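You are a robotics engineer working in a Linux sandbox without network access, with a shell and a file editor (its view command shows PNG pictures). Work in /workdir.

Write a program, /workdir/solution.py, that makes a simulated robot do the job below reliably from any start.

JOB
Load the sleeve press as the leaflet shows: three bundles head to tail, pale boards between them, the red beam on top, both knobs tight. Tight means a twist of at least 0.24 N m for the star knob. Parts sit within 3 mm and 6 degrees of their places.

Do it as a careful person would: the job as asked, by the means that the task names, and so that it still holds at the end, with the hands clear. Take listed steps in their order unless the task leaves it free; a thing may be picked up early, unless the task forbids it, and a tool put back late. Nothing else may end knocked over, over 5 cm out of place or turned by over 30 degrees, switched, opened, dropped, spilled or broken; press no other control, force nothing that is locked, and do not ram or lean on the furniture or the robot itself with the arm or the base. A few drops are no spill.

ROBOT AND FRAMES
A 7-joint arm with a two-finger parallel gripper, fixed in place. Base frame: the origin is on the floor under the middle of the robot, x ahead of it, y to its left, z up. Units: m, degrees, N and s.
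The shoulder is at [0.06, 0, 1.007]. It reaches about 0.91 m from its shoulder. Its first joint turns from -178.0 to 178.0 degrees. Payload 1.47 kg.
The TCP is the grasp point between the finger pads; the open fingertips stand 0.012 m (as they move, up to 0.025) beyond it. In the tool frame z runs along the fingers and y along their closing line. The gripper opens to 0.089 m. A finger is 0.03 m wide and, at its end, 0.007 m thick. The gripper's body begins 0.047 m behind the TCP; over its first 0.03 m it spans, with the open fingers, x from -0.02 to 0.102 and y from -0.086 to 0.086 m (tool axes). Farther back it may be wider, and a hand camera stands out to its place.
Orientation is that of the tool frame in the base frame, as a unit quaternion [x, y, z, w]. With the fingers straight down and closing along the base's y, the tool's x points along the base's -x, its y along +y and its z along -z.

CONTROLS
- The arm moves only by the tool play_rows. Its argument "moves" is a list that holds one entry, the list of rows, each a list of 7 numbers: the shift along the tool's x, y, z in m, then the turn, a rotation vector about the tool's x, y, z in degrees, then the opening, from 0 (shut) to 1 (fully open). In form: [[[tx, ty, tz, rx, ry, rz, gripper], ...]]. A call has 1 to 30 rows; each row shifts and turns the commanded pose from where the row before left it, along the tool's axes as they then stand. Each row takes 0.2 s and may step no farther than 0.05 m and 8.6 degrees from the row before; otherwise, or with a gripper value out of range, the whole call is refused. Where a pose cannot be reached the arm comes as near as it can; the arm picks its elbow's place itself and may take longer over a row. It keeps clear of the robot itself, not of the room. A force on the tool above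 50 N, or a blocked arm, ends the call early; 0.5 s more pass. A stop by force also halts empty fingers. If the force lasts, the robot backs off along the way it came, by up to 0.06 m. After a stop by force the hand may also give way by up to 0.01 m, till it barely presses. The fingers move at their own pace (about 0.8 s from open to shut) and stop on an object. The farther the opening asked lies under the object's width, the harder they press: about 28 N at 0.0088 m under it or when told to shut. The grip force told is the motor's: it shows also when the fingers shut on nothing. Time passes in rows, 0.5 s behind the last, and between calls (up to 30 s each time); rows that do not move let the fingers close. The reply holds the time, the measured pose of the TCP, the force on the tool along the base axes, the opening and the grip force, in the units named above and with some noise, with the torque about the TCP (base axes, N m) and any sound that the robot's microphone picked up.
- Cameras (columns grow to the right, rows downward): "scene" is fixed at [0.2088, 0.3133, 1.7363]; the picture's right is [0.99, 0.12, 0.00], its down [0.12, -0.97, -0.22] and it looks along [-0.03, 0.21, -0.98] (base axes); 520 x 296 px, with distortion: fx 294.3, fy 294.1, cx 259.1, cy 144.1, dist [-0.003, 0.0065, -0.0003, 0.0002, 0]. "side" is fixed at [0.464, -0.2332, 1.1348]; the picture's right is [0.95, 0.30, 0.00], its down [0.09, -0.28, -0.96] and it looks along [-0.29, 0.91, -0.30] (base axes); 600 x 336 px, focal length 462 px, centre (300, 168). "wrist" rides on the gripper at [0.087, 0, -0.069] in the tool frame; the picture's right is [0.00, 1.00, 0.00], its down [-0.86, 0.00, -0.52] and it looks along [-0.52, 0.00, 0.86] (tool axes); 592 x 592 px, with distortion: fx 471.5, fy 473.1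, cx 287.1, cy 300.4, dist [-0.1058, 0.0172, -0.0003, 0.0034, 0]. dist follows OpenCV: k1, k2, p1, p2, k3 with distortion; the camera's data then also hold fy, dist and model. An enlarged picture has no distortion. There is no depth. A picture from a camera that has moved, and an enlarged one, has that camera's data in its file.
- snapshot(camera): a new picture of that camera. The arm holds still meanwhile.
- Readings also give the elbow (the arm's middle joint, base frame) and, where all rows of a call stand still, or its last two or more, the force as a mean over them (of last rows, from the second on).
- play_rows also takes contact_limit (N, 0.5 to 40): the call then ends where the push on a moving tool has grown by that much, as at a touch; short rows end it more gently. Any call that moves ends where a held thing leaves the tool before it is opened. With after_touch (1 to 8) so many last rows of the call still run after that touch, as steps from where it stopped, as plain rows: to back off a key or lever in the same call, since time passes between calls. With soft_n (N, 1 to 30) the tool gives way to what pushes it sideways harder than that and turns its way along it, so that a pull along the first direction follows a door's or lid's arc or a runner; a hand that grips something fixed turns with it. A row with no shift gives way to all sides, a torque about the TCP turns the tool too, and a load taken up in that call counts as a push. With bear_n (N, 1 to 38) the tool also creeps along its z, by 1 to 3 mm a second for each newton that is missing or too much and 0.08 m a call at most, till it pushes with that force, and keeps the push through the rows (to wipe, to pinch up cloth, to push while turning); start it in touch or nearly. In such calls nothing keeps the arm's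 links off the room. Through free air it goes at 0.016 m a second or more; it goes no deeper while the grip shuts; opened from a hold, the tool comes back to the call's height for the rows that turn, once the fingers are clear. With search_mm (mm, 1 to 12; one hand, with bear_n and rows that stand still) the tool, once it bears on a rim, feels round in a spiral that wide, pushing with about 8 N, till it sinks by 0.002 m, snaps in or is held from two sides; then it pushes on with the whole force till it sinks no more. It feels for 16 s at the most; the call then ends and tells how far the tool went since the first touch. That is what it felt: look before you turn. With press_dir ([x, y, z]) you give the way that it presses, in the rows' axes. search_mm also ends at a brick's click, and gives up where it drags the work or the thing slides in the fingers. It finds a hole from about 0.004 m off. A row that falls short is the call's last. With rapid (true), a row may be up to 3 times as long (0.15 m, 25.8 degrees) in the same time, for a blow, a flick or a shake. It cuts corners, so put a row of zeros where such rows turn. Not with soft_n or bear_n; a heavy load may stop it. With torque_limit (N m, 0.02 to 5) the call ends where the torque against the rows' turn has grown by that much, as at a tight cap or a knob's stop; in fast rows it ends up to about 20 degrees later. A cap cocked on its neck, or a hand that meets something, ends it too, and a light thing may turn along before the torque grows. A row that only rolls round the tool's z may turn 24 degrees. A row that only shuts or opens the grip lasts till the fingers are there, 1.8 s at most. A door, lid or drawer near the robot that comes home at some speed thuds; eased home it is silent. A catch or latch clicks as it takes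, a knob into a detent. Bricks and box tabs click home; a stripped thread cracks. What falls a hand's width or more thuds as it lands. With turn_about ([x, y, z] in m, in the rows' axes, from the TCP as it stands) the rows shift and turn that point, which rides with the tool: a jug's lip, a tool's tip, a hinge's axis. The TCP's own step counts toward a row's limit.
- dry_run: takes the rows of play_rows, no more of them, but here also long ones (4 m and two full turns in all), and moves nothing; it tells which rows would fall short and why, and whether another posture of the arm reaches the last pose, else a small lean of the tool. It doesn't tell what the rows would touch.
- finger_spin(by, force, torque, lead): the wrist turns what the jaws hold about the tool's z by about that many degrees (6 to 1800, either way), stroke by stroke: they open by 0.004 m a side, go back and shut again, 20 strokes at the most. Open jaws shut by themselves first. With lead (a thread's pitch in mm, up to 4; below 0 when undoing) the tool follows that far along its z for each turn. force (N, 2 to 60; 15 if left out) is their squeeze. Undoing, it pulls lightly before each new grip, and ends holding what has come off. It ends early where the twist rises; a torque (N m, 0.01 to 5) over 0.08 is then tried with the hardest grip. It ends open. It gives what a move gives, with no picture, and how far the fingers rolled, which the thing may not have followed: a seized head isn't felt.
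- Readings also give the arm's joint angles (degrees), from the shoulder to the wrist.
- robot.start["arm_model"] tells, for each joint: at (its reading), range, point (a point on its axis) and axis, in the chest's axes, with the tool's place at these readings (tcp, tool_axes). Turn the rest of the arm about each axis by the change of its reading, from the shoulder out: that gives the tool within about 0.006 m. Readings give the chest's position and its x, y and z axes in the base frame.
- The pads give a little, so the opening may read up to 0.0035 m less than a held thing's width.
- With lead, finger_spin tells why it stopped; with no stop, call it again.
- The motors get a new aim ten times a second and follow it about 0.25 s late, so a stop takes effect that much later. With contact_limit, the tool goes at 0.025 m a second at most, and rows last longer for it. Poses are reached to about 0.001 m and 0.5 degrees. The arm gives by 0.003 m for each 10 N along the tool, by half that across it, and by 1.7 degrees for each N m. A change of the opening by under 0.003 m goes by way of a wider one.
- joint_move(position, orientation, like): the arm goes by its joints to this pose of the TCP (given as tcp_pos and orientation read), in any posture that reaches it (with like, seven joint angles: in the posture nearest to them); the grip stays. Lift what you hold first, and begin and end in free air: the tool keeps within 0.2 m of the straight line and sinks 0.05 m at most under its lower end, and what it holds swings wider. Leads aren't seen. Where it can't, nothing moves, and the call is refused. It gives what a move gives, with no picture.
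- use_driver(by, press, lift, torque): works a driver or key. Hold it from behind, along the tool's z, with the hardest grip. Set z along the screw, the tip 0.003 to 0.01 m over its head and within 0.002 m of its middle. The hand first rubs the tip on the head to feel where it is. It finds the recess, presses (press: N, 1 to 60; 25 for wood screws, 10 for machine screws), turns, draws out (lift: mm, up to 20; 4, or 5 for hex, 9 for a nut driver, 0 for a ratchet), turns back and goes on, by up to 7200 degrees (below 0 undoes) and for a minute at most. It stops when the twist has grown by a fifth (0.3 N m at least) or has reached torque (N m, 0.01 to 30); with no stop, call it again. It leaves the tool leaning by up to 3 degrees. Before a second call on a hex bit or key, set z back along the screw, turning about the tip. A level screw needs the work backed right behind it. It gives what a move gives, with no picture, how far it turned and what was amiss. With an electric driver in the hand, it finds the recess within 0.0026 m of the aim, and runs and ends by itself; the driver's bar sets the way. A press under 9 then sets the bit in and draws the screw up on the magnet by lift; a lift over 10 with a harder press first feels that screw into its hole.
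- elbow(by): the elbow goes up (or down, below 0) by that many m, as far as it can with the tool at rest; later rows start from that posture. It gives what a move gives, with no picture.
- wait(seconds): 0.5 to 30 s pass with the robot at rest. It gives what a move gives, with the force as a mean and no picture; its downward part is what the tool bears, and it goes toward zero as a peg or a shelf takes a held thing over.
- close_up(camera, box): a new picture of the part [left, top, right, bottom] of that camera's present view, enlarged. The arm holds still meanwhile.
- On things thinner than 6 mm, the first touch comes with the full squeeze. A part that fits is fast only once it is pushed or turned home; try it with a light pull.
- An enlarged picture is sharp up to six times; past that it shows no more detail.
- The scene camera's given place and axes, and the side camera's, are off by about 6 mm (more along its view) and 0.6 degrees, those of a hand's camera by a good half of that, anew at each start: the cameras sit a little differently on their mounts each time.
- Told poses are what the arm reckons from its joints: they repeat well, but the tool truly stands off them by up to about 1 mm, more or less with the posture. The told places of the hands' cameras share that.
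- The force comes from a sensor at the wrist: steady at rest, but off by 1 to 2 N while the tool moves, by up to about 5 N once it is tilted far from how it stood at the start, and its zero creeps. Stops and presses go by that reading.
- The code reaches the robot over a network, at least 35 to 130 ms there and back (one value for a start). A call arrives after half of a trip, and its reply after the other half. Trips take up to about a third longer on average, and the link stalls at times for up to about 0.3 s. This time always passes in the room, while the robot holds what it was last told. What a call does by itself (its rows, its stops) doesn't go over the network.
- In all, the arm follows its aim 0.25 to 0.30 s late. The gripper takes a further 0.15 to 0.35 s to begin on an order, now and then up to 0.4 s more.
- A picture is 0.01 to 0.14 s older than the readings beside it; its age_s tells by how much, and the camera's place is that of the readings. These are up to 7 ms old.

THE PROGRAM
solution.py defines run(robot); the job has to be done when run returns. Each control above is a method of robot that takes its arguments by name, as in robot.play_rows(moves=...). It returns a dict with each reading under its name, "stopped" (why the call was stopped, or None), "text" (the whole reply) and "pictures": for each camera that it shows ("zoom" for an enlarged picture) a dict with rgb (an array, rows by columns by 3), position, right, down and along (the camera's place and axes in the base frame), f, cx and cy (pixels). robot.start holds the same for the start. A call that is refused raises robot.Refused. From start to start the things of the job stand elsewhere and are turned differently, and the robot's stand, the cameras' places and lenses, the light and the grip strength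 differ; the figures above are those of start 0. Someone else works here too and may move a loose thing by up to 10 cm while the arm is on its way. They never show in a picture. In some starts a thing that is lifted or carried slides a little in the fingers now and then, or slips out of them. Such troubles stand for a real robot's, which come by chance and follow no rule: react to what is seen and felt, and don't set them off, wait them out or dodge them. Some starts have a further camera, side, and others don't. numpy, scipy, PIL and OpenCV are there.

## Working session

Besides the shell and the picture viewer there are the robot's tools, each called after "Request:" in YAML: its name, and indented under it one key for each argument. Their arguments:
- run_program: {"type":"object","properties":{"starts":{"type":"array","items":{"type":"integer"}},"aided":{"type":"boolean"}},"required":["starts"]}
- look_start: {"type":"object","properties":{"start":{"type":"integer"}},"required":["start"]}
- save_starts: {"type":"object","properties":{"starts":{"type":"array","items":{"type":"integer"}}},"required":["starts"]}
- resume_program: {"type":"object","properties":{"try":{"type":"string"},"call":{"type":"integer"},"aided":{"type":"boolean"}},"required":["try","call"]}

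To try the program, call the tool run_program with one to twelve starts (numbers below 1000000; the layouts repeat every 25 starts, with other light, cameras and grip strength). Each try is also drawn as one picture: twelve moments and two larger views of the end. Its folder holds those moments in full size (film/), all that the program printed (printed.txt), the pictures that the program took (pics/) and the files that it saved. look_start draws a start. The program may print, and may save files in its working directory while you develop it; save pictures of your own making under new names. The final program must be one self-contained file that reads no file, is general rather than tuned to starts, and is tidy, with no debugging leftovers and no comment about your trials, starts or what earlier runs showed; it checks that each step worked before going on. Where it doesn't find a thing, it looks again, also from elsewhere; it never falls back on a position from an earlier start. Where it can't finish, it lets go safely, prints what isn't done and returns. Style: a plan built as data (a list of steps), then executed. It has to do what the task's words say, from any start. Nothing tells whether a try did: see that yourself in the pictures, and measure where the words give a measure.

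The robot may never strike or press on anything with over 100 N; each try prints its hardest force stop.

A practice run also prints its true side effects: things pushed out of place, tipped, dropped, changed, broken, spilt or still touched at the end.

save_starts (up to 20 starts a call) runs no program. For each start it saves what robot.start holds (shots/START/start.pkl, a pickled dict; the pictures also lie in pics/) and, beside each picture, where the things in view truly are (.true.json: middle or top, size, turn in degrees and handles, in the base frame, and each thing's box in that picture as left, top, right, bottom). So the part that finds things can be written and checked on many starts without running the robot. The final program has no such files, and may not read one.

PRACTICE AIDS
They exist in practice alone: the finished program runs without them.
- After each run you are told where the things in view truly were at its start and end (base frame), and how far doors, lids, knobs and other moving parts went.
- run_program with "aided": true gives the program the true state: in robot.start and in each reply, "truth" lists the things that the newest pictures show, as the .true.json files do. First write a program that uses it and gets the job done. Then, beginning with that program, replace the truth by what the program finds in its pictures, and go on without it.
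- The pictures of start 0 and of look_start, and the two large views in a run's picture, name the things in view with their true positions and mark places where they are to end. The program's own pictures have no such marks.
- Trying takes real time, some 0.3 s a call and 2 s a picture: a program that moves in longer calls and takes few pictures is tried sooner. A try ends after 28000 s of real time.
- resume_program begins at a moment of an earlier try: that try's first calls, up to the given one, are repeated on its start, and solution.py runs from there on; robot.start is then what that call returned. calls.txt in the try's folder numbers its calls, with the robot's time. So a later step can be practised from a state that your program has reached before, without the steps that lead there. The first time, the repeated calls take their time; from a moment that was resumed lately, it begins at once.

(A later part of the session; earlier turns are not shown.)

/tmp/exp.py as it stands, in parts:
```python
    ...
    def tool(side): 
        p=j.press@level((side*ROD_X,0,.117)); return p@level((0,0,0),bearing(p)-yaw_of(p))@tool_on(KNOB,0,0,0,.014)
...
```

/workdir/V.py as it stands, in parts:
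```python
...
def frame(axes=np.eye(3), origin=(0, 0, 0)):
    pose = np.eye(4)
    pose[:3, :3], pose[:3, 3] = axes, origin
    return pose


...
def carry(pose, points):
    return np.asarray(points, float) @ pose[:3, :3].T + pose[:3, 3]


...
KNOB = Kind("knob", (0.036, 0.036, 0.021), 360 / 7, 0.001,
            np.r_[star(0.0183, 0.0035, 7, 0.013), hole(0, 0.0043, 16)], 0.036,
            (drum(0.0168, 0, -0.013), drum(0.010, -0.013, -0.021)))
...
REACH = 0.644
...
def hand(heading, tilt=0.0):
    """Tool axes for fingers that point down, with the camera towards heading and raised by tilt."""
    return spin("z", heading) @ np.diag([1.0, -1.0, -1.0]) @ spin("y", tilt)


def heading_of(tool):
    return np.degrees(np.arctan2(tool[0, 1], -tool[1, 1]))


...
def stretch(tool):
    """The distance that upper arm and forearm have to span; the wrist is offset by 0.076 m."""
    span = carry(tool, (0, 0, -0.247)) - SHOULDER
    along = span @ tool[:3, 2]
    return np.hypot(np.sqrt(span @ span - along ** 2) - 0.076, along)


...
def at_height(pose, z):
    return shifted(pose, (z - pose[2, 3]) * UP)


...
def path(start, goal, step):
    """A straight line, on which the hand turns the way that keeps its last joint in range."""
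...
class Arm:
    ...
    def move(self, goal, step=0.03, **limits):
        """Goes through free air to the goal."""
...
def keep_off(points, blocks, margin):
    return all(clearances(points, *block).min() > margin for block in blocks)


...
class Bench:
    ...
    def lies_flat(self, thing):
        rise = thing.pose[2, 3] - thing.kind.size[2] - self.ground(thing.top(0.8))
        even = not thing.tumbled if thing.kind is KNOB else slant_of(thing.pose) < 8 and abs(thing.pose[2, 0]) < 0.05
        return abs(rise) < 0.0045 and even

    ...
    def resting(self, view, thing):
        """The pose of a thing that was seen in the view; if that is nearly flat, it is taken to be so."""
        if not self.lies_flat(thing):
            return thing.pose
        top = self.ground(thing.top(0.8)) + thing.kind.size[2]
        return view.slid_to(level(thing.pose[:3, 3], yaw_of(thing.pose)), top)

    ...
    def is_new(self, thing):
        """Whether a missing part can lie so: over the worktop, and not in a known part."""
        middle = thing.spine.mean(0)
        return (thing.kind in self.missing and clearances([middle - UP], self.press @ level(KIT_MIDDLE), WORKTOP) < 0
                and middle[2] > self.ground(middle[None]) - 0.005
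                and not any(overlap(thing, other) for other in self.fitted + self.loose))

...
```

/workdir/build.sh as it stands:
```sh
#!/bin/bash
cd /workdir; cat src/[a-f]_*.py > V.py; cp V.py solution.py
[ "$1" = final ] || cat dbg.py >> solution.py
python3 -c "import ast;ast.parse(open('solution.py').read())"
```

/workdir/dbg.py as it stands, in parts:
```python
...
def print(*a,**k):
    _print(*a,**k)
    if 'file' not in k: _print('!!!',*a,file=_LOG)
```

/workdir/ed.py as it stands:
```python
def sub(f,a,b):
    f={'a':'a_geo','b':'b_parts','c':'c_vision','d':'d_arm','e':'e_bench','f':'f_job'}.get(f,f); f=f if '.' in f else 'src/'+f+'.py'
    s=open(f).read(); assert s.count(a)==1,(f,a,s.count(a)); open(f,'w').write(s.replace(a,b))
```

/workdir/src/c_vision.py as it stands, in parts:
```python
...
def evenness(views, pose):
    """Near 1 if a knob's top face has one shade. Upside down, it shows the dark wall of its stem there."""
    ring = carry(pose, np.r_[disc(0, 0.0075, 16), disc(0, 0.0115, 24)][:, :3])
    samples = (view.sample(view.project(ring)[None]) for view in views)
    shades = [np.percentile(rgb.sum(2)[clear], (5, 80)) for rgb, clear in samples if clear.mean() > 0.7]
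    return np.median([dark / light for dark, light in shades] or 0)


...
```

```bash
cd /workdir; sed -n '810,926p' runs/031*1010*/dbg.txt | grep -v snapshot | cut -c1-260
```

```text
  599 t1327 move<travel<travel 30  [222.1 -136.1 182.2 | h26.9 t-7.9] w88.9 F[-0.1, -0.5, -0.2] J[56, -7, -22, 126, 4, 65, 51] S0.406 
  600 t1328 move<travel<travel 3  [235.3 -151.4 180.1 | h15.3 t-10.2] w88.9 F[-0.3, -0.5, 0.2] J[60, -10, -29, 129, 5, 65, 59] S0.393 
  602 t1333 move<travel<travel 23  [121.1 -152.0 179.8 | h164.8 t-9.9] w88.9 F[0.0, -0.8, -0.5] J[78, -11, -22, 130, -14, 65, -56] S0.385 
  604 t1336 move<travel<travel 12  [148.7 -218.8 179.0 | h-120.1 t-10.1] w88.9 F[-0.2, -0.5, -0.4] J[83, -40, -30, 152, -30, 59, -122] S0.275 
    silhouette knob [175.5 -168.7 5.9 | -55.0 p-0.0 r45.0] cover 10161 share 0.90
TRUTH  beam(-2,0,88 y180 t0) board(-1,0,25 y180 t0) board(-2,0,55 y180 t0) bundle(-1,0,10 y-0 t0) bundle(-1,0,40 y180 t0) bundle(-1,0,70 y-0 t0) knob(182,-165,-1 y12 t45) knob(623,297,-758 y-177 t0)
FOUND knob(182,-164,-2 y-55 t45) stack 6
> plan_shift knob take [182.5 -163.8 16.3 | h-145.0 t15.0] off 0 open 20 put [166.6 -164.4 10.2 | h-2.8 t60.0] slant 0
> plan_shift knob take [182.5 -163.8 16.3 | h-145.0 t15.0] off 0 open 20 put [166.6 -164.4 10.2 | h-2.8 t60.0] slant 0
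  606 t1351 move<travel<travel 9  [182.9 -162.9 157.2 | h-145.1 t14.6] w55.9 F[-0.1, -0.7, 0.1] J[91, -11, -53, 130, 3, 66, -132] S0.387 
  607 t1354 move<approach<travel 4 {'contact_limit': 12} [182.8 -163.6 116.5 | h-145.1 t15.2] w55.9 F[0.0, -0.6, 0.1] J[91, -5, -54, 133, 8, 60, -138] S0.372 
  608 t1357 move<approach<hover 6 {'contact_limit': 12} [182.6 -163.3 51.7 | h-144.9 t14.8] w55.9 F[0.1, -0.6, 0.1] J[93, 8, -57, 137, 23, 52, -150] S0.354 
  609 t1358 move<approach<hover 2 {'contact_limit': 12} [182.4 -163.3 45.9 | h-145.0 t14.8] w55.9 F[-0.1, -0.4, 0.0] J[93, 10, -56, 137, 24, 51, -151] S0.353 
  610 t1360 feel<close_on<pick 7 {'contact_limit': 5} [182.6 -164.3 15.9 | h-144.9 t15.1] w55.9 F[-0.3, -0.7, 0.3] J[88, 16, -51, 137, 32, 48, -158] S0.349 
  611 t1362 grip<close_on<pick 2  [182.8 -164.2 16.1 | h-144.9 t15.1] w35.1 F[-0.5, -0.5, 0.0] J[88, 16, -51, 137, 32, 48, -158] S0.349 
  612 t1364 move<pick<make_way 5  [182.3 -164.1 28.5 | h-144.9 t15.1] w35.1 F[0.2, -0.6, -0.2] J[90, 13, -53, 137, 29, 50, -155] S0.350 
  613 t1366 move<rise_to<travel 4  [182.0 -163.7 68.5 | h-144.9 t15.1] w35.1 F[-0.1, -0.4, -0.4] J[92, 4, -56, 136, 18, 53, -146] S0.357 
  614 t1374 move<travel<lay_down 30  [170.3 -164.1 68.1 | h54.2 t48.2] w35.1 F[-0.2, -0.8, -1.2] J[-31, -45, 99, 144, 174, -7, -104] S0.182 out of reach, approached as far as the arm can: row 29 (row 29: the arm would meet the robot's body; short by 0.0 m and 
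  615 t1375 move<travel<lay_down 11  [170.5 -164.2 68.2 | h54.2 t48.2] w35.1 F[-0.1, -0.7, -1.2] J[-31, -45, 99, 144, 174, -6, -104] S0.182 out of reach, approached as far as the arm can: row 1 (row 1: the arm would meet the robot's body; short by 0.0 m and 6.
  616 t1376 move<travel<lay_down 11  [170.5 -164.2 68.2 | h54.2 t48.2] w35.1 F[-0.3, -0.6, -1.1] J[-31, -45, 99, 144, 174, -6, -104] S0.182 out of reach, approached as far as the arm can: row 1 (row 1: the arm would meet the robot's body; short by 0.0 m and 6.
  617 t1376 move<travel<lay_down 11  [170.5 -164.2 68.2 | h54.2 t48.2] w35.1 F[-0.2, -0.7, -1.1] J[-31, -45, 99, 144, 174, -6, -104] S0.182 out of reach, approached as far as the arm can: row 1 (row 1: the arm would meet the robot's body; short by 0.0 m and 6.
  618 t1377 move<travel<lay_down 11  [170.5 -164.2 68.2 | h54.2 t48.2] w35.1 F[-0.1, -0.6, -1.0] J[-31, -45, 99, 144, 174, -6, -104] S0.182 out of reach, approached as far as the arm can: row 1 (row 1: the arm would meet the robot's body; short by 0.0 m and 6.
  619 t1378 move<travel<lay_down 11  [170.5 -164.2 68.2 | h54.2 t48.2] w35.1 F[-0.1, -0.5, -1.1] J[-31, -45, 99, 144, 174, -6, -104] S0.182 out of reach, approached as far as the arm can: row 1 (row 1: the arm would meet the robot's body; short by 0.0 m and 6.
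!!! set a knob on the left rod: a pose was out of reach
  620 t1379 free_hand<carry_out<carry_out wait {'seconds': 0.5} [170.5 -164.2 68.2 | h54.2 t48.2] w35.1 F[-0.1, -0.6, -1.2] J[-31, -45, 99, 144, 174, -6, -104] S0.182 
  621 t1381 move<rise_to<travel 4  [170.3 -164.3 95.8 | h54.2 t48.2] w35.1 F[-0.5, -0.4, -1.1] J[-26, -42, 93, 144, 170, -10, -104] S0.180 out of reach, approached as far as the arm can: row 3 (row 3: the arm would meet the robot's body; short by 0.012 m and 0
  622 t1388 move<travel<lay_down 29  [181.9 -163.1 108.2 | h-145.4 t15.0] w35.1 F[-0.2, -0.6, -0.7] J[10, -2, 26, 134, 14, 59, -142] S0.369 
  623 t1391 move<approach<travel 6 {'contact_limit': 12} [183.1 -163.8 41.7 | h-144.8 t15.0] w35.1 F[-0.2, -0.4, -0.3] J[11, 7, 26, 138, 11, 48, -141] S0.353 
  624 t1393 feel<lower 7 {'contact_limit': 4} [183.3 -163.4 16.0 | h-144.8 t15.0] w35.1 F[0.0, -0.4, 0.4] J[11, 11, 26, 138, 9, 43, -140] S0.350 stopped in row 7: TOUCH
> lower short -0.3 [176.3 -168.4 5.6 | -54.8 p-0.2 r45.0]
  625 t1395 grip<let_go<lay_down 2  [183.3 -163.4 16.0 | h-144.8 t15.0] w49.1 F[-0.1, -0.5, -0.3] J[11, 11, 26, 138, 9, 43, -140] S0.350 
  626 t1396 move<let_go<lay_down 5  [183.2 -163.5 45.8 | h-144.8 t14.9] w49.1 F[0.0, -0.4, -0.3] J[10, 6, 26, 137, 11, 48, -141] S0.353 
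  627 t1398 move<free_hand<carry_out 5  [183.4 -162.9 75.5 | h-144.8 t15.0] w49.1 F[-0.3, -0.6, -0.1] J[10, 2, 26, 136, 12, 54, -142] S0.360 
  628 t1400 move<rise_to<free_hand 6  [183.7 -163.3 156.8 | h-144.8 t14.9] w49.1 F[0.0, -0.4, 0.0] J[10, -7, 25, 130, 14, 68, -142] S0.388 
  629 t1406 move<travel<travel 25  [-200.5 -95.3 297.8 | h65.0 t27.8] w88.9 F[0.0, -0.4, -0.5] J[53, 16, 48, 91, -41, 76, 89] S0.531 
  631 t1408 unwind<travel<face joint_move  [-200.4 -95.6 298.1 | h65.0 t27.6] w88.9 F[-0.2, -0.8, -0.8] J[93, 11, 1, 92, -28, 71, 82] S0.531 
  632 t1411 move<travel<travel 13  [139.6 -95.4 297.5 | h65.0 t28.2] w88.9 F[0.1, -0.4, -0.6] J[77, -25, -19, 132, -32, 53, 53] S0.372 
  634 t1413 move<travel<travel 8  [316.5 -80.0 265.3 | h65.2 t20.1] w88.9 F[-0.1, -0.6, -0.5] J[75, -18, -44, 125, -21, 49, 22] S0.405 
  636 t1415 unwind<travel<face joint_move  [316.8 -80.3 264.7 | h65.3 t20.1] w88.9 F[-0.2, -0.5, -0.5] J[27, -13, 0, 126, -3, 46, 9] S0.405 
  637 t1418 move<travel<travel 13  [-14.2 -189.9 263.5 | h65.1 t20.2] w88.9 F[0.2, -0.8, -0.4] J[39, -31, 35, 135, 2, 59, 51] S0.366 
  639 t1422 move<travel<travel 13  [-349.9 -141.5 256.1 | h64.7 t27.8] w88.9 F[-0.1, -0.7, -0.4] J[79, 43, 51, 62, -59, 94, 102] S0.605 
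  641 t1424 unwind<travel<face joint_move  [-349.7 -141.9 256.0 | h64.7 t27.9] w88.9 F[0.0, -0.8, -0.5] J[131, 40, -41, 66, -3, 77, 79] S0.605 
  642 t1428 move<travel<travel 16  [32.8 74.6 224.3 | h154.9 t20.3] w88.9 F[-0.3, -0.7, 0.3] J[77, 26, -32, 86, 35, 66, -75] S0.548 
> list_parts 
  644 t1445 move<travel<travel 26  [234.2 -151.9 178.1 | h14.9 t-10.0] w88.9 F[-0.1, -0.4, -0.1] J[86, -15, -53, 129, -3, 64, 66] S0.391 
  646 t1446 move<rise_to<unwind 3  [234.6 -152.2 216.8 | h14.9 t-10.0] w88.9 F[-0.2, -0.5, 0.1] J[87, -18, -52, 125, -5, 70, 69] S0.410 
  647 t1448 unwind<travel<face joint_move  [234.6 -152.9 216.5 | h14.9 t-9.9] w88.9 F[0.1, -0.7, 0.0] J[32, -11, -2, 125, 9, 71, 57] S0.410 
  648 t1453 move<travel<travel 23  [121.3 -152.4 179.7 | h165.1 t-9.9] w88.9 F[0.0, -0.6, -0.3] J[49, -10, 7, 131, -9, 64, -61] S0.385 
  650 t1456 move<travel<travel 12  [148.3 -218.8 179.4 | h-120.2 t-10.2] w88.9 F[0.0, -0.7, -0.6] J[61, -35, -9, 153, -14, 54, -134] S0.274 
    silhouette knob [175.3 -168.5 5.9 | -57.5 p0.0 r45.0] cover 11164 share 0.88
TRUTH  beam(-2,0,88 y180 t0) board(-1,0,25 y180 t0) board(-2,0,55 y180 t0) bundle(-1,0,10 y-0 t0) bundle(-1,0,40 y180 t0) bundle(-1,0,70 y-0 t0) knob(181,-165,-2 y12 t46) knob(623,297,-758 y-177 t0)
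FOUND knob(182,-164,-2 y-58 t45) stack 6
  652 t1464 move<travel<travel 28  [-169.6 -102.1 298.0 | h90.1 t28.2] w88.9 F[0.3, -0.8, -0.5] J[50, -2, 37, 111, -22, 51, 54] S0.464 
  654 t1467 move<travel<travel 13  [169.8 -102.4 297.5 | h90.2 t28.0] w88.9 F[0.2, -0.4, -0.1] J[47, -28, -3, 138, -1, 42, 0] S0.353 
  656 t1469 move<travel<travel 7  [330.6 -83.5 264.8 | h90.0 t20.0] w88.9 F[0.3, -0.5, -0.1] J[43, -12, -20, 124, 4, 48, -24] S0.412 
  658 t1472 move<travel<travel 13  [-0.6 -192.4 264.3 | h90.0 t19.9] w88.9 F[0.0, -0.7, -0.4] J[54, -34, 17, 141, 1, 53, 25] S0.335 
  660 t1475 move<travel<travel 12  [-320.7 -148.6 256.7 | h89.6 t27.9] w88.9 F[0.4, -0.7, -0.2] J[65, 23, 48, 91, -46, 66, 80] S0.530 
  662 t1477 unwind<travel<face joint_move  [-320.7 -148.8 256.6 | h89.4 t28.0] w88.9 F[0.1, -0.7, -0.2] J[103, 17, 0, 92, -28, 58, 71] S0.530 
  663 t1481 move<travel<travel 16  [35.4 91.5 224.2 | h-179.6 t20.1] w88.9 F[0.3, -0.8, 0.0] J[50, 35, -1, 67, 21, 78, -91] S0.601 
> list_parts 
  665 t1497 move<travel<travel 29  [234.3 -151.7 179.9 | h15.0 t-10.0] w88.9 F[0.2, -0.5, 0.0] J[56, -10, -25, 129, 5, 64, 59] S0.392 
  667 t1502 move<travel<travel 23  [120.9 -151.9 179.8 | h164.8 t-10.1] w88.9 F[0.1, -0.2, -0.3] J[74, -10, -17, 130, -13, 65, -57] S0.386 
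  669 t1505 move<travel<travel 12  [147.8 -218.3 179.0 | h-119.9 t-10.1] w88.9 F[0.3, -0.4, -0.1] J[80, -38, -26, 152, -27, 58, -124] S0.275 
    silhouette knob [175.6 -169.0 5.9 | -52.5 p0.0 r45.0] cover 10021 share 0.89
TRUTH  beam(-2,0,88 y180 t0) board(-1,0,25 y180 t0) board(-2,0,55 y180 t0) bundle(-1,0,10 y-0 t0) bundle(-1,0,40 y180 t0) bundle(-1,0,70 y-0 t0) knob(181,-165,-2 y12 t46) knob(623,297,-758 y-177 t0)
FOUND knob(182,-164,-2 y-53 t45) stack 6
> plan_shift knob take [182.5 -163.7 16.3 | h-142.5 t15.0] off 0 open 20 put [166.6 -164.4 10.2 | h-2.8 t60.0] slant 0
> plan_shift knob take [182.5 -163.7 16.3 | h-142.5 t15.0] off 0 open 20 put [166.6 -164.4 10.2 | h-2.8 t60.0] slant 0
  671 t1518 move<travel<travel 8  [183.1 -162.9 157.7 | h-142.6 t14.6] w55.9 F[0.0, -0.3, 0.2] J[86, -9, -48, 130, 4, 67, -136] S0.389 
  672 t1521 move<approach<travel 4 {'contact_limit': 12} [182.2 -163.4 116.3 | h-142.6 t15.1] w55.9 F[-0.1, -0.2, 0.2] J[86, -4, -49, 133, 9, 61, -140] S0.374 
  673 t1524 move<approach<hover 6 {'contact_limit': 12} [182.2 -163.7 50.7 | h-142.6 t15.1] w55.9 F[0.0, -0.3, 0.1] J[84, 8, -47, 136, 20, 52, -151] S0.356 
  674 t1525 move<approach<hover 2 {'contact_limit': 12} [182.1 -163.6 46.5 | h-142.6 t15.1] w55.9 F[0.0, -0.3, 0.2] J[87, 9, -50, 136, 22, 51, -152] S0.355 
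  675 t1528 feel<close_on<pick 8 {'contact_limit': 5} [182.0 -163.6 17.1 | h-142.6 t15.1] w55.9 F[-0.1, -0.2, 0.1] J[84, 15, -46, 137, 29, 48, -157] S0.351 
  676 t1529 grip<close_on<pick 2  [182.0 -163.6 17.1 | h-142.6 t15.1] w35.1 F[0.0, -0.4, 0.1] J[84, 15, -46, 137, 29, 48, -157] S0.351 
  677 t1531 move<pick<make_way 5  [181.9 -163.6 29.3 | h-142.6 t15.1] w35.1 F[0.1, -0.3, -0.3] J[85, 12, -48, 137, 26, 49, -155] S0.353 
  678 t1532 move<rise_to<travel 4  [181.9 -164.1 68.9 | h-142.6 t15.1] w35.1 F[0.1, -0.3, -0.5] J[86, 4, -49, 136, 17, 54, -148] S0.359 
  679 t1540 move<travel<lay_down 30  [170.6 -164.1 69.0 | h55.2 t48.2] w35.1 F[-0.1, 0.1, -1.1] J[-30, -45, 100, 145, 168, -6, -96] S0.181 out of reach, approached as far as the arm can: row 29 (row 29: the arm would meet the robot's body; short by 0.0 m and 6
  680 t1541 move<travel<lay_down 11  [170.7 -164.1 68.9 | h55.3 t48.3] w35.1 F[-0.1, -0.1, -1.0] J[-30, -45, 100, 145, 168, -6, -96] S0.180 out of reach, approached as far as the arm can: row 1 (row 1: the arm would meet the robot's body; short by 0.0 m and 6.
  681 t1542 move<travel<lay_down 11  [170.6 -164.1 68.9 | h55.3 t48.3] w35.1 F[-0.1, -0.1, -1.0] J[-30, -45, 100, 145, 168, -6, -96] S0.180 out of reach, approached as far as the arm can: row 1 (row 1: the arm would meet the robot's body; short by 0.0 m and 6.
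  682 t1543 move<travel<lay_down 11  [170.6 -164.1 69.0 | h55.3 t48.3] w35.1 F[-0.2, -0.1, -1.1] J[-30, -45, 100, 145, 168, -6, -96] S0.180 out of reach, approached as far as the arm can: row 1 (row 1: the arm would meet the robot's body; short by 0.0 m and 6.
  683 t1544 move<travel<lay_down 11  [170.6 -164.1 68.9 | h55.3 t48.3] w35.1 F[-0.2, -0.1, -1.0] J[-30, -45, 100, 145, 168, -6, -96] S0.180 out of reach, approached as far as the arm can: row 1 (row 1: the arm would meet the robot's body; short by 0.0 m and 6.
  684 t1545 move<travel<lay_down 11  [170.6 -164.1 68.9 | h55.3 t48.3] w35.1 F[-0.1, -0.1, -1.1] J[-30, -45, 100, 145, 168, -6, -96] S0.180 out of reach, approached as far as the arm can: row 1 (row 1: the arm would meet the robot's body; short by 0.0 m and 6.
!!! set a knob on the left rod: a pose was out of reach
  685 t1546 free_hand<carry_out<carry_out wait {'seconds': 0.5} [170.6 -164.1 68.9 | h55.3 t48.3] w35.1 F[-0.2, -0.1, -1.0] J[-30, -45, 100, 145, 168, -6, -96] S0.180 
  686 t1548 move<rise_to<travel 4  [170.9 -164.6 95.3 | h55.3 t48.3] w35.1 F[-0.2, -0.5, -1.0] J[-25, -41, 94, 145, 164, -9, -96] S0.177 out of reach, approached as far as the arm can: row 3 (row 3: the arm would meet the robot's body; short by 0.013 m and 0.0
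  687 t1549 move<travel<lay_down 29  [170.7 -164.5 95.4 | h55.3 t48.3] w35.1 F[-0.2, -0.4, -1.2] J[-25, -41, 94, 145, 164, -9, -96] S0.177 stopped in row 1: the arm was blocked (arm near the robot's body); the commanded pose is now the measured one
!!! set a knob on the left rod: the arm was stopped: stopped in row 1: the arm was blocked (arm near the robot's body); the commanded pose is now the measured one
  688 t1550 free_hand<carry_out<carry_out wait {'seconds': 0.5} [170.7 -164.5 95.4 | h55.3 t48.3] w35.1 F[-0.2, -0.3, -1.3] J[-25, -41, 94, 145, 164, -9, -96] S0.177 
  689 t1551 move<rise_to<travel 4  [170.7 -164.5 95.4 | h55.3 t48.3] w35.1 F[-0.2, -0.5, -1.3] J[-25, -41, 94, 145, 164, -9, -96] S0.177 stopped in row 1: the arm was blocked (arm near the robot's body); the commanded pose is now the measured one
!!! set a knob on the left rod: the arm was stopped: stopped in row 1: the arm was blocked (arm near the robot's body); the commanded pose is now the measured one
===== let go
  690 t1552 free_hand<carry_out<carry_out wait {'seconds': 0.5} [170.7 -164.5 95.4 | h55.3 t48.3] w35.1 F[-0.3, -0.3, -1.3] J[-25, -41, 94, 145, 164, -9, -96] S0.177 
  691 t1554 move<rise_to<travel 4  [170.7 -164.5 95.4 | h55.3 t48.3] w35.1 F[-0.3, -0.5, -1.3] J[-25, -41, 94, 145, 164, -9, -96] S0.177 stopped in row 1: the arm was blocked (arm near the robot's body); the commanded pose is now the measured one
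!!! let go: the arm was stopped: stopped in row 1: the arm was blocked (arm near the robot's body); the commanded pose is now the measured one
  692 t1555 free_hand<carry_out<carry_out wait {'seconds': 0.5} [170.7 -164.5 95.4 | h55.3 t48.3] w35.1 F[-0.2, -0.4, -1.2] J[-25, -41, 94, 145, 164, -9, -96] S0.177 
  693 t1556 move<rise_to<travel 4  [170.7 -164.5 95.3 | h55.3 t48.3] w35.1 F[-0.2, -0.3, -1.1] J[-25, -41, 94, 145, 164, -9, -96] S0.177 stopped in row 1: the arm was blocked (arm near the robot's body); the commanded pose is now the measured one
```

```bash
cd /workdir; cp -r src src_bak5; cat t26.py; python3 - <<'E'
from ed import sub
sub('d','''def way_out(tool):''','''def is_cramped(poses):
    return min(map(stretch, poses)) < NEAREST


def eased(tool):
    """The pose with the hand tilted so little that it can turn any way."""
    return frame(hand(heading_of(tool), 10), tool[:3, 3])


def way_out(tool):''')
sub('d','REACH = 0.644\n','NEAREST, REACH = 0.24, 0.644      # the least and the most stretch\n')
sub('d','return 0.24 < stretch(tool) <= REACH','return NEAREST < stretch(tool) <= REACH')
sub('d','''        self.move(at_height(goal, max(height, goal[2, 3])))
''','''        over = at_height(goal, max(height, goal[2, 3]))
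        if is_cramped(path(self.aim, over, 0.03)):
            self.move(eased(self.aim))
            self.move(eased(over))
        self.move(over)
''')
sub('f','''        if not all(keep_off(carry(pose, load), blocks, 0.015)
                   for pose in path(at_height(arm.aim, height), at_height(put, height), 0.02)):
            height = self.travel_height
''','''        way = path(at_height(arm.aim, height), at_height(put, height), 0.02)
        if is_cramped(way) or not all(keep_off(carry(pose, load), blocks, 0.015) for pose in way):
            height = self.travel_height
''')
E
cat > t28.py <<'E'
# min stretch in the ordinary runs
import glob,re
for d in sorted(glob.glob('runs/026*')):
    s=[float(m) for m in re.findall(r' S(0\.\d+)',open(d+'/dbg.txt').read())]
    print(d,min(s),max(s))
E
python3 t28.py
```

```text
# all sure fits for missing kinds in surveys with a non-flat long part
from t22 import *
import V as VV
def surveys(runs):
    for d in sorted(sum((glob.glob('runs/'+r+'*') for r in runs),[])):
        V=views(d); seen=set()
        for k in sorted(set(e['survey'] for e in V)):
            W=[e for e in V if e['survey']==k and 'survey' in e['who'] and 'inspect' not in e['who']][:6]
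            if len(W)<6: continue
            T=truth_of(W); odd=tuple(sorted((t[0],*np.round(t[1][:2]/15)) for t in T if t[0]!='knob' and 6<t[3]<174))
            if odd and (odd,k%3) not in seen: seen.add((odd,k%3)); yield d,k,W,T
if __name__=='__main__':
  _fit=VV.fit; LOG=[]
  def fit(views,kind,guess,*a):
    r=_fit(views,kind,guess,*a); LOG.append((kind,r)); return r
  VV.fit=fit
  for i,(d,k,W,T) in enumerate(surveys(['029','031'])):
    if i%2!=int(sys.argv[1]): continue
    vs=[viewof(d,x) for x in W]; b=bench(W[0]); t0=time.time(); LOG.clear()
    if b.stack and b.stack[-1].kind is BUNDLE: b.stack.pop()
    b.list_parts(vs); out=[]
    for kind,r in sorted(LOG,key=lambda a:-a[1].match):
        if r.sure and kind is not KNOB and not b.lies_flat(Thing(kind,r.pose)):
            c=centre(kind,r.pose,b.press); t=min((t for t in T if t[0]==kind.name),key=lambda t:np.linalg.norm(t[1]-c)); e=np.linalg.norm(t[1]-c)
            key=(kind.name,e<8,tuple(np.round(c[:2]/60)))
            if key not in [o[0] for o in out]: out.append((key,f"{kind.name}{'' if e<8 else ' FALSE'+str(c.round())} {r.seen:.2f}/{r.match:.2f}"))
    print(d[5:],k,[st(t) for t in T if t[0]!='knob' and 6<t[3]<174][:1],report(b,T).replace('kn ','k'),len(LOG),'fits %.0fs'%(time.time()-t0)); print('       ',*(o[1]+';' for o in out),flush=True)
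runs/026_start1001 0.312 0.645
runs/026_start1002 0.264 0.645
runs/026_start1003 0.273 0.631
runs/026_start1005 0.33 0.596
runs/026_start1007 0.424 0.647
runs/026_start1009 0.383 0.634
runs/026_start1010 0.332 0.596
runs/026_start1011 0.274 0.633
runs/026_start1012 0.323 0.629
runs/026_start1013 0.324 0.645
runs/026_start1014 0.255 0.625
runs/026_start1021 0.428 0.646
```

```bash
cd /workdir; python3 - <<'E'
from ed import sub
sub('e','''                    upright = self.lies_flat(thing) and evenness(views, thing.pose) > 0.8 if kind is KNOB else True
                    if sighting.sure and upright and not thing.tumbled:
                        thing.pose = self.resting(view, thing)
                        if sighting.match > 0.85 and self.lies_flat(thing) and self.is_new(thing):
                            self.loose.append(thing)
                        doubtful.append((sighting.merit, thing))
''','''                    if sighting.sure and self.is_likely(thing, sighting.match, views):
                        thing.pose = self.resting(view, thing)
                        if sighting.match > 0.85 and self.lies_flat(thing) and self.is_new(thing):
                            self.loose.append(thing)
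                        doubtful.append((sighting.merit, thing))
''')
sub('e','''    def list_parts(self, views):''','''    def is_likely(self, thing, match, views):
        """Whether a fit to a border can be believed: a knob must stand upright, and a leaning part fit well."""
        if thing.kind is KNOB:
            return self.lies_flat(thing) and evenness(views, thing.pose) > 0.8
        return self.lies_flat(thing) or match > 0.7 and not thing.tumbled

    def list_parts(self, views):''')
E
./build.sh
```

```text
(no output)
```

Request:
run_program:
  starts: [2000,2001,2002,2003,2004,2005,2006,2007,2008,2009,2010,2011]

```text
start 2000: the program ran to its end; ended at 757 s after 257 calls; force stops 0; side effects: none; picture: runs/032_start2000/film.png
truly, at the start (base frame, m): yellow strapped bundle middle [0.054, 0.634, 0.762], turned -42.0 degrees; pale pressing board middle [0.122, 0.804, 0.767], turned 45.0 degrees; yellow strapped bundle middle [0.189, 0.5, 0.762], turned -47.0 degrees; pale pressing board middle [0.182, 0.744, 0.767], turned 45.0 degrees; yellow strapped bundle middle [0.323, 0.366, 0.762], turned -41.0 degrees; red beam middle [0.431, 0.495, 0.77], turned 45.0 degrees; star knob middle [0.456, 0.4, 0.762], turned -45.0 degrees; star knob middle [0.526, 0.468, 0.762], turned -37.0 degrees; iron press bed middle [0.293, 0.605, 0.816], turned -45.0 degrees; press kit board middle [0.272, 0.583, 0.751], turned -45.0 degrees
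truly, at the end (base frame, m): yellow strapped bundle middle [0.294, 0.606, 0.778], turned -45.0 degrees; pale pressing board middle [0.294, 0.606, 0.823], turned 135.0 degrees; yellow strapped bundle middle [0.293, 0.605, 0.808], turned 135.0 degrees; pale pressing board middle [0.294, 0.605, 0.793], turned 135.0 degrees; yellow strapped bundle middle [0.294, 0.607, 0.838], turned -45.0 degrees; red beam middle [0.294, 0.606, 0.856], turned 135.0 degrees; star knob middle [0.227, 0.671, 0.875], turned 81.0 degrees; star knob middle [0.36, 0.538, 0.875], turned 15.0 degrees; iron press bed middle [0.294, 0.605, 0.816], turned -45.0 degrees; press kit board middle [0.272, 0.583, 0.751], turned -45.0 degrees; press leaflet middle [0.47, 0.824, 0.873], turned -44.0 degrees
The press is loaded and both knobs are tight.

start 2001: the program ran to its end; ended at 806 s after 298 calls; force stops 0; side effects: none; picture: runs/032_start2001/film.png
truly, at the start (base frame, m): yellow strapped bundle middle [0.437, 0.51, 0.762], turned -87.0 degrees; pale pressing board middle [0.605, 0.582, 0.767], turned 0.0 degrees; yellow strapped bundle middle [0.437, 0.32, 0.762], turned -92.0 degrees; pale pressing board middle [0.605, 0.497, 0.767], turned 0.0 degrees; yellow strapped bundle middle [0.437, 0.13, 0.762], turned -86.0 degrees; red beam middle [0.605, 0.145, 0.77], turned 0.0 degrees; star knob middle [0.548, 0.043, 0.762], turned -24.0 degrees; star knob middle [0.651, 0.048, 0.762], turned -136.0 degrees; iron press bed middle [0.585, 0.32, 0.816], turned -90.0 degrees; press kit board middle [0.555, 0.32, 0.751], turned -90.0 degrees
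truly, at the end (base frame, m): yellow strapped bundle middle [0.586, 0.319, 0.778], turned -90.0 degrees; pale pressing board middle [0.586, 0.32, 0.823], turned 90.0 degrees; yellow strapped bundle middle [0.585, 0.32, 0.808], turned 90.0 degrees; pale pressing board middle [0.586, 0.32, 0.793], turned 90.0 degrees; yellow strapped bundle middle [0.586, 0.321, 0.838], turned -90.0 degrees; red beam middle [0.586, 0.32, 0.857], turned 90.0 degrees; star knob middle [0.585, 0.226, 0.875], turned 53.0 degrees; star knob middle [0.585, 0.414, 0.875], turned 63.0 degrees; iron press bed middle [0.585, 0.32, 0.816], turned -90.0 degrees; press kit board middle [0.555, 0.32, 0.751], turned -90.0 degrees; press leaflet middle [0.911, 0.267, 0.873], turned -95.0 degrees
set a knob on the left rod: the knob isn't seen as it was
The press is loaded and both knobs are tight.

start 2002: the program ran to its end; ended at 735 s after 266 calls; force stops 0; side effects: none; picture: runs/032_start2002/film.png
truly, at the start (base frame, m): yellow strapped bundle middle [0.387, 0.51, 0.762], turned -87.0 degrees; pale pressing board middle [0.555, 0.582, 0.767], turned 0.0 degrees; yellow strapped bundle middle [0.417, 0.33, 0.762], turned -110.0 degrees; pale pressing board middle [0.555, 0.497, 0.767], turned 0.0 degrees; yellow strapped bundle middle [0.387, 0.13, 0.762], turned -86.0 degrees; red beam middle [0.555, 0.145, 0.77], turned 0.0 degrees; star knob middle [0.505, 0.06, 0.762], turned -90.0 degrees; star knob middle [0.579, 0.055, 0.762], turned -57.0 degrees; iron press bed middle [0.535, 0.32, 0.816], turned -90.0 degrees; press kit board middle [0.505, 0.32, 0.751], turned -90.0 degrees
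truly, at the end (base frame, m): yellow strapped bundle middle [0.536, 0.321, 0.778], turned -90.0 degrees; pale pressing board middle [0.536, 0.322, 0.823], turned 90.0 degrees; yellow strapped bundle middle [0.535, 0.321, 0.808], turned 90.0 degrees; pale pressing board middle [0.536, 0.321, 0.793], turned 90.0 degrees; yellow strapped bundle middle [0.536, 0.321, 0.838], turned -90.0 degrees; red beam middle [0.536, 0.321, 0.856], turned 90.0 degrees; star knob middle [0.535, 0.415, 0.875], turned 26.0 degrees; star knob middle [0.535, 0.227, 0.875], turned 38.0 degrees; iron press bed middle [0.535, 0.321, 0.816], turned -90.0 degrees; press kit board middle [0.505, 0.32, 0.751], turned -90.0 degrees; press leaflet middle [0.849, 0.273, 0.873], turned -98.0 degrees
The press is loaded and both knobs are tight.

start 2003: the program ran to its end; ended at 807 s after 273 calls; force stops 0; side effects: none; picture: runs/032_start2003/film.png
truly, at the start (base frame, m): yellow strapped bundle middle [-0.016, 0.564, 0.762], turned -42.0 degrees; pale pressing board middle [0.052, 0.733, 0.767], turned 45.0 degrees; yellow strapped bundle middle [0.14, 0.441, 0.762], turned -80.0 degrees; pale pressing board middle [0.112, 0.673, 0.767], turned 45.0 degrees; yellow strapped bundle middle [0.252, 0.295, 0.762], turned -41.0 degrees; red beam middle [0.361, 0.424, 0.77], turned 45.0 degrees; star knob middle [0.409, 0.332, 0.762], turned -103.0 degrees; star knob middle [0.445, 0.389, 0.762], turned -45.0 degrees; iron press bed middle [0.223, 0.534, 0.816], turned -45.0 degrees; press kit board middle [0.202, 0.513, 0.751], turned -45.0 degrees
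truly, at the end (base frame, m): yellow strapped bundle middle [0.224, 0.535, 0.778], turned -45.0 degrees; pale pressing board middle [0.222, 0.535, 0.823], turned 135.0 degrees; yellow strapped bundle middle [0.223, 0.534, 0.808], turned 135.0 degrees; pale pressing board middle [0.223, 0.535, 0.793], turned 135.0 degrees; yellow strapped bundle middle [0.224, 0.535, 0.838], turned -45.0 degrees; red beam middle [0.224, 0.535, 0.857], turned 135.0 degrees; star knob middle [0.289, 0.468, 0.875], turned -24.0 degrees; star knob middle [0.157, 0.601, 0.875], turned 87.0 degrees; iron press bed middle [0.223, 0.534, 0.816], turned -45.0 degrees; press kit board middle [0.202, 0.513, 0.751], turned -45.0 degrees; press leaflet middle [0.484, 0.716, 0.873], turned -43.0 degrees
The press is loaded and both knobs are tight.

start 2004: the program ran to its end; ended at 784 s after 296 calls; force stops 0; side effects: none; picture: runs/032_start2004/film.png
truly, at the start (base frame, m): yellow strapped bundle middle [0.387, 0.46, 0.762], turned -87.0 degrees; pale pressing board middle [0.555, 0.532, 0.767], turned 0.0 degrees; yellow strapped bundle middle [0.387, 0.27, 0.762], turned -92.0 degrees; pale pressing board middle [0.555, 0.447, 0.767], turned 0.0 degrees; yellow strapped bundle middle [0.387, 0.08, 0.762], turned -86.0 degrees; red beam middle [0.555, 0.095, 0.77], turned 0.0 degrees; star knob middle [0.505, 0.01, 0.762], turned -90.0 degrees; star knob middle [0.59, 0.01, 0.762], turned -90.0 degrees; iron press bed middle [0.535, 0.27, 0.816], turned -90.0 degrees; press kit board middle [0.505, 0.27, 0.751], turned -90.0 degrees
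truly, at the end (base frame, m): yellow strapped bundle middle [0.536, 0.27, 0.778], turned -90.0 degrees; pale pressing board middle [0.535, 0.271, 0.823], turned 90.0 degrees; yellow strapped bundle middle [0.536, 0.271, 0.808], turned 90.0 degrees; pale pressing board middle [0.536, 0.271, 0.793], turned 90.0 degrees; yellow strapped bundle middle [0.536, 0.271, 0.838], turned -90.0 degrees; red beam middle [0.535, 0.271, 0.856], turned 89.0 degrees; star knob middle [0.535, 0.176, 0.875], turned -11.0 degrees; star knob middle [0.535, 0.364, 0.875], turned 23.0 degrees; iron press bed middle [0.535, 0.27, 0.816], turned -90.0 degrees; press kit board middle [0.505, 0.27, 0.751], turned -90.0 degrees; press leaflet middle [0.817, 0.142, 0.873], turned -95.0 degrees
lay the first bundle, wide end to the right: the part slipped out of the fingers
The press is loaded and both knobs are tight.

start 2005: the program ran to its end; ended at 750 s after 275 calls; force stops 0; side effects: none; picture: runs/032_start2005/film.png
truly, at the start (base frame, m): yellow strapped bundle middle [0.09, 0.528, 0.762], turned -42.0 degrees; pale pressing board middle [0.158, 0.698, 0.767], turned 45.0 degrees; yellow strapped bundle middle [0.228, 0.416, 0.762], turned -71.0 degrees; pale pressing board middle [0.218, 0.638, 0.767], turned 45.0 degrees; yellow strapped bundle middle [0.359, 0.26, 0.762], turned -41.0 degrees; red beam middle [0.467, 0.389, 0.77], turned 45.0 degrees; star knob middle [0.491, 0.293, 0.762], turned -45.0 degrees; star knob middle [0.552, 0.354, 0.762], turned -45.0 degrees; iron press bed middle [0.329, 0.499, 0.816], turned -45.0 degrees; press kit board middle [0.308, 0.477, 0.751], turned -45.0 degrees; press leaflet middle [0.604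, 0.613, 0.873], turned -49.0 degrees
truly, at the end (base frame, m): yellow strapped bundle middle [0.329, 0.499, 0.778], turned -45.0 degrees; pale pressing board middle [0.329, 0.499, 0.823], turned 135.0 degrees; yellow strapped bundle middle [0.329, 0.499, 0.808], turned 135.0 degrees; pale pressing board middle [0.33, 0.499, 0.793], turned 135.0 degrees; yellow strapped bundle middle [0.329, 0.5, 0.838], turned -45.0 degrees; red beam middle [0.329, 0.499, 0.856], turned 135.0 degrees; star knob middle [0.263, 0.565, 0.875], turned 80.0 degrees; star knob middle [0.396, 0.432, 0.875], turned 20.0 degrees; iron press bed middle [0.329, 0.499, 0.816], turned -45.0 degrees; press kit board middle [0.308, 0.477, 0.751], turned -45.0 degrees; press leaflet middle [0.604, 0.613, 0.873], turned -49.0 degrees
The press is loaded and both knobs are tight.

start 2006: the program ran to its end; ended at 725 s after 258 calls; force stops 0; side effects: none; picture: runs/032_start2006/film.png
truly, at the start (base frame, m): yellow strapped bundle middle [0.019, 0.599, 0.762], turned -42.0 degrees; pale pressing board middle [0.087, 0.769, 0.767], turned 45.0 degrees; yellow strapped bundle middle [0.196, 0.414, 0.762], turned 48.0 degrees; pale pressing board middle [0.147, 0.709, 0.767], turned 45.0 degrees; yellow strapped bundle middle [0.288, 0.33, 0.762], turned -41.0 degrees; red beam middle [0.396, 0.46, 0.77], turned 45.0 degrees; star knob middle [0.424, 0.39, 0.762], turned -5.0 degrees; star knob middle [0.491, 0.431, 0.762], turned 7.0 degrees
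truly, at the end (base frame, m): yellow strapped bundle middle [0.259, 0.57, 0.778], turned -45.0 degrees; pale pressing board middle [0.258, 0.571, 0.823], turned 135.0 degrees; yellow strapped bundle middle [0.259, 0.57, 0.808], turned 135.0 degrees; pale pressing board middle [0.258, 0.571, 0.793], turned 135.0 degrees; yellow strapped bundle middle [0.258, 0.571, 0.838], turned -45.0 degrees; red beam middle [0.259, 0.57, 0.857], turned 135.0 degrees; star knob middle [0.192, 0.636, 0.875], turned 118.0 degrees; star knob middle [0.325, 0.503, 0.875], turned 89.0 degrees; iron press bed middle [0.258, 0.57, 0.816], turned -45.0 degrees; press kit board middle [0.237, 0.548, 0.751], turned -45.0 degrees; press leaflet middle [0.419, 0.839, 0.873], turned -51.0 degrees
The press is loaded and both knobs are tight.

start 2007: the program ran to its end; ended at 732 s after 257 calls; force stops 0; side effects: none; picture: runs/032_start2007/film.png
truly, at the start (base frame, m): yellow strapped bundle middle [0.125, 0.634, 0.762], turned -42.0 degrees; pale pressing board middle [0.193, 0.804, 0.767], turned 45.0 degrees; yellow strapped bundle middle [0.286, 0.492, 0.762], turned -158.0 degrees; pale pressing board middle [0.253, 0.744, 0.767], turned 45.0 degrees; yellow strapped bundle middle [0.394, 0.366, 0.762], turned -41.0 degrees; red beam middle [0.502, 0.495, 0.77], turned 45.0 degrees; star knob middle [0.527, 0.4, 0.762], turned -45.0 degrees; star knob middle [0.587, 0.46, 0.762], turned -45.0 degrees
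truly, at the end (base frame, m): yellow strapped bundle middle [0.366, 0.605, 0.778], turned -45.0 degrees; pale pressing board middle [0.365, 0.606, 0.823], turned 135.0 degrees; yellow strapped bundle middle [0.365, 0.605, 0.808], turned 135.0 degrees; pale pressing board middle [0.365, 0.605, 0.793], turned 135.0 degrees; yellow strapped bundle middle [0.365, 0.606, 0.838], turned -45.0 degrees; red beam middle [0.365, 0.606, 0.857], turned 135.0 degrees; star knob middle [0.431, 0.539, 0.875], turned 24.0 degrees; star knob middle [0.298, 0.672, 0.875], turned 72.0 degrees; iron press bed middle [0.365, 0.605, 0.816], turned -45.0 degrees; press kit board middle [0.343, 0.584, 0.751], turned -45.0 degrees; press leaflet middle [0.645, 0.79, 0.873], turned -45.0 degrees
The press is loaded and both knobs are tight.

start 2008: the program ran to its end; ended at 776 s after 277 calls; force stops 0; side effects: none; picture: runs/032_start2008/film.png
truly, at the start (base frame, m): yellow strapped bundle middle [0.125, 0.634, 0.762], turned -42.0 degrees; pale pressing board middle [0.193, 0.804, 0.767], turned 45.0 degrees; yellow strapped bundle middle [0.26, 0.5, 0.762], turned -47.0 degrees; pale pressing board middle [0.253, 0.744, 0.767], turned 45.0 degrees; yellow strapped bundle middle [0.394, 0.366, 0.762], turned -41.0 degrees; red beam middle [0.502, 0.495, 0.77], turned 45.0 degrees; star knob middle [0.527, 0.4, 0.762], turned -45.0 degrees; star knob middle [0.587, 0.46, 0.762], turned -45.0 degrees
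truly, at the end (base frame, m): yellow strapped bundle middle [0.365, 0.606, 0.778], turned -45.0 degrees; pale pressing board middle [0.365, 0.605, 0.823], turned 135.0 degrees; yellow strapped bundle middle [0.365, 0.605, 0.808], turned 135.0 degrees; pale pressing board middle [0.365, 0.605, 0.793], turned 135.0 degrees; yellow strapped bundle middle [0.365, 0.606, 0.838], turned -45.0 degrees; red beam middle [0.365, 0.606, 0.857], turned 135.0 degrees; star knob middle [0.431, 0.539, 0.875], turned 27.0 degrees; star knob middle [0.298, 0.672, 0.875], turned 77.0 degrees; iron press bed middle [0.364, 0.605, 0.816], turned -45.0 degrees; press kit board middle [0.343, 0.584, 0.751], turned -45.0 degrees; press leaflet middle [0.501, 0.875, 0.873], turned -52.0 degrees
lay the third bundle, wide end to the right: the bundle isn't seen as it was
The press is loaded and both knobs are tight.

start 2009: the program ran to its end; ended at 763 s after 258 calls; force stops 0; side effects: none; picture: runs/032_start2009/film.png
truly, at the start (base frame, m): yellow strapped bundle middle [0.125, 0.564, 0.762], turned -42.0 degrees; pale pressing board middle [0.193, 0.733, 0.767], turned 45.0 degrees; yellow strapped bundle middle [0.274, 0.445, 0.762], turned -53.0 degrees; pale pressing board middle [0.253, 0.673, 0.767], turned 45.0 degrees; yellow strapped bundle middle [0.394, 0.295, 0.762], turned -41.0 degrees; red beam middle [0.502, 0.424, 0.77], turned 45.0 degrees; star knob middle [0.52, 0.347, 0.762], turned -144.0 degrees; star knob middle [0.587, 0.389, 0.762], turned -45.0 degrees; press kit board middle [0.343, 0.513, 0.751], turned -45.0 degrees; iron press bed middle [0.364, 0.534, 0.816], turned -45.0 degrees
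truly, at the end (base frame, m): yellow strapped bundle middle [0.364, 0.534, 0.778], turned -45.0 degrees; pale pressing board middle [0.364, 0.535, 0.823], turned 135.0 degrees; yellow strapped bundle middle [0.364, 0.534, 0.808], turned 135.0 degrees; pale pressing board middle [0.363, 0.535, 0.793], turned 135.0 degrees; yellow strapped bundle middle [0.364, 0.535, 0.838], turned -45.0 degrees; red beam middle [0.364, 0.535, 0.857], turned 135.0 degrees; star knob middle [0.298, 0.6, 0.875], turned -21.0 degrees; star knob middle [0.431, 0.467, 0.875], turned 34.0 degrees; iron press bed middle [0.364, 0.534, 0.816], turned -45.0 degrees; press kit board middle [0.343, 0.513, 0.751], turned -45.0 degrees; press leaflet middle [0.473, 0.812, 0.873], turned -47.0 degrees
The press is loaded and both knobs are tight.

start 2010: the program ran to its end; ended at 757 s after 280 calls; force stops 0; side effects: none; picture: runs/032_start2010/film.png
truly, at the start (base frame, m): yellow strapped bundle middle [0.09, 0.528, 0.762], turned -42.0 degrees; pale pressing board middle [0.158, 0.698, 0.767], turned 45.0 degrees; yellow strapped bundle middle [0.224, 0.394, 0.762], turned -47.0 degrees; pale pressing board middle [0.218, 0.638, 0.767], turned 45.0 degrees; yellow strapped bundle middle [0.359, 0.26, 0.762], turned -41.0 degrees; red beam middle [0.467, 0.389, 0.77], turned 45.0 degrees; star knob middle [0.491, 0.293, 0.762], turned -45.0 degrees; star knob middle [0.552, 0.354, 0.762], turned -45.0 degrees; iron press bed middle [0.329, 0.499, 0.816], turned -45.0 degrees; press kit board middle [0.308, 0.477, 0.751], turned -45.0 degrees; press leaflet middle [0.456, 0.769, 0.873], turned -44.0 degrees
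truly, at the end (base frame, m): yellow strapped bundle middle [0.329, 0.499, 0.778], turned -45.0 degrees; pale pressing board middle [0.328, 0.499, 0.823], turned 135.0 degrees; yellow strapped bundle middle [0.329, 0.499, 0.808], turned 135.0 degrees; pale pressing board middle [0.328, 0.499, 0.793], turned 135.0 degrees; yellow strapped bundle middle [0.329, 0.499, 0.838], turned -45.0 degrees; red beam middle [0.329, 0.499, 0.856], turned 135.0 degrees; star knob middle [0.262, 0.565, 0.875], turned 71.0 degrees; star knob middle [0.395, 0.432, 0.875], turned 25.0 degrees; iron press bed middle [0.329, 0.499, 0.816], turned -45.0 degrees; press kit board middle [0.308, 0.477, 0.751], turned -45.0 degrees; press leaflet middle [0.456, 0.769, 0.873], turned -44.0 degrees
The press is loaded and both knobs are tight.

start 2011: the program ran to its end; ended at 879 s after 359 calls; force stops 0; side effects: none; picture: runs/032_start2011/film.png
truly, at the start (base frame, m): yellow strapped bundle middle [-0.016, 0.564, 0.762], turned -42.0 degrees; pale pressing board middle [0.052, 0.733, 0.767], turned 45.0 degrees; yellow strapped bundle middle [0.118, 0.429, 0.762], turned -47.0 degrees; pale pressing board middle [0.112, 0.673, 0.767], turned 45.0 degrees; yellow strapped bundle middle [0.252, 0.295, 0.762], turned -41.0 degrees; red beam middle [0.361, 0.424, 0.77], turned 45.0 degrees; star knob middle [0.385, 0.329, 0.762], turned -45.0 degrees; star knob middle [0.445, 0.389, 0.762], turned -45.0 degrees
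truly, at the end (base frame, m): yellow strapped bundle middle [0.223, 0.535, 0.778], turned -45.0 degrees; pale pressing board middle [0.222, 0.535, 0.823], turned 135.0 degrees; yellow strapped bundle middle [0.222, 0.535, 0.808], turned 135.0 degrees; pale pressing board middle [0.223, 0.535, 0.793], turned 135.0 degrees; yellow strapped bundle middle [0.223, 0.536, 0.838], turned -45.0 degrees; red beam middle [0.223, 0.535, 0.857], turned 135.0 degrees; star knob middle [0.289, 0.468, 0.875], turned 25.0 degrees; star knob middle [0.156, 0.601, 0.875], turned 90.0 degrees; iron press bed middle [0.223, 0.534, 0.816], turned -45.0 degrees; press kit board middle [0.202, 0.513, 0.751], turned -45.0 degrees; press leaflet middle [0.521, 0.685, 0.873], turned -52.0 degrees
lay the first bundle, wide end to the right: the part slipped out of the fingers
lay the second board: the part slipped out of the fingers
The press is loaded and both knobs are tight.
```

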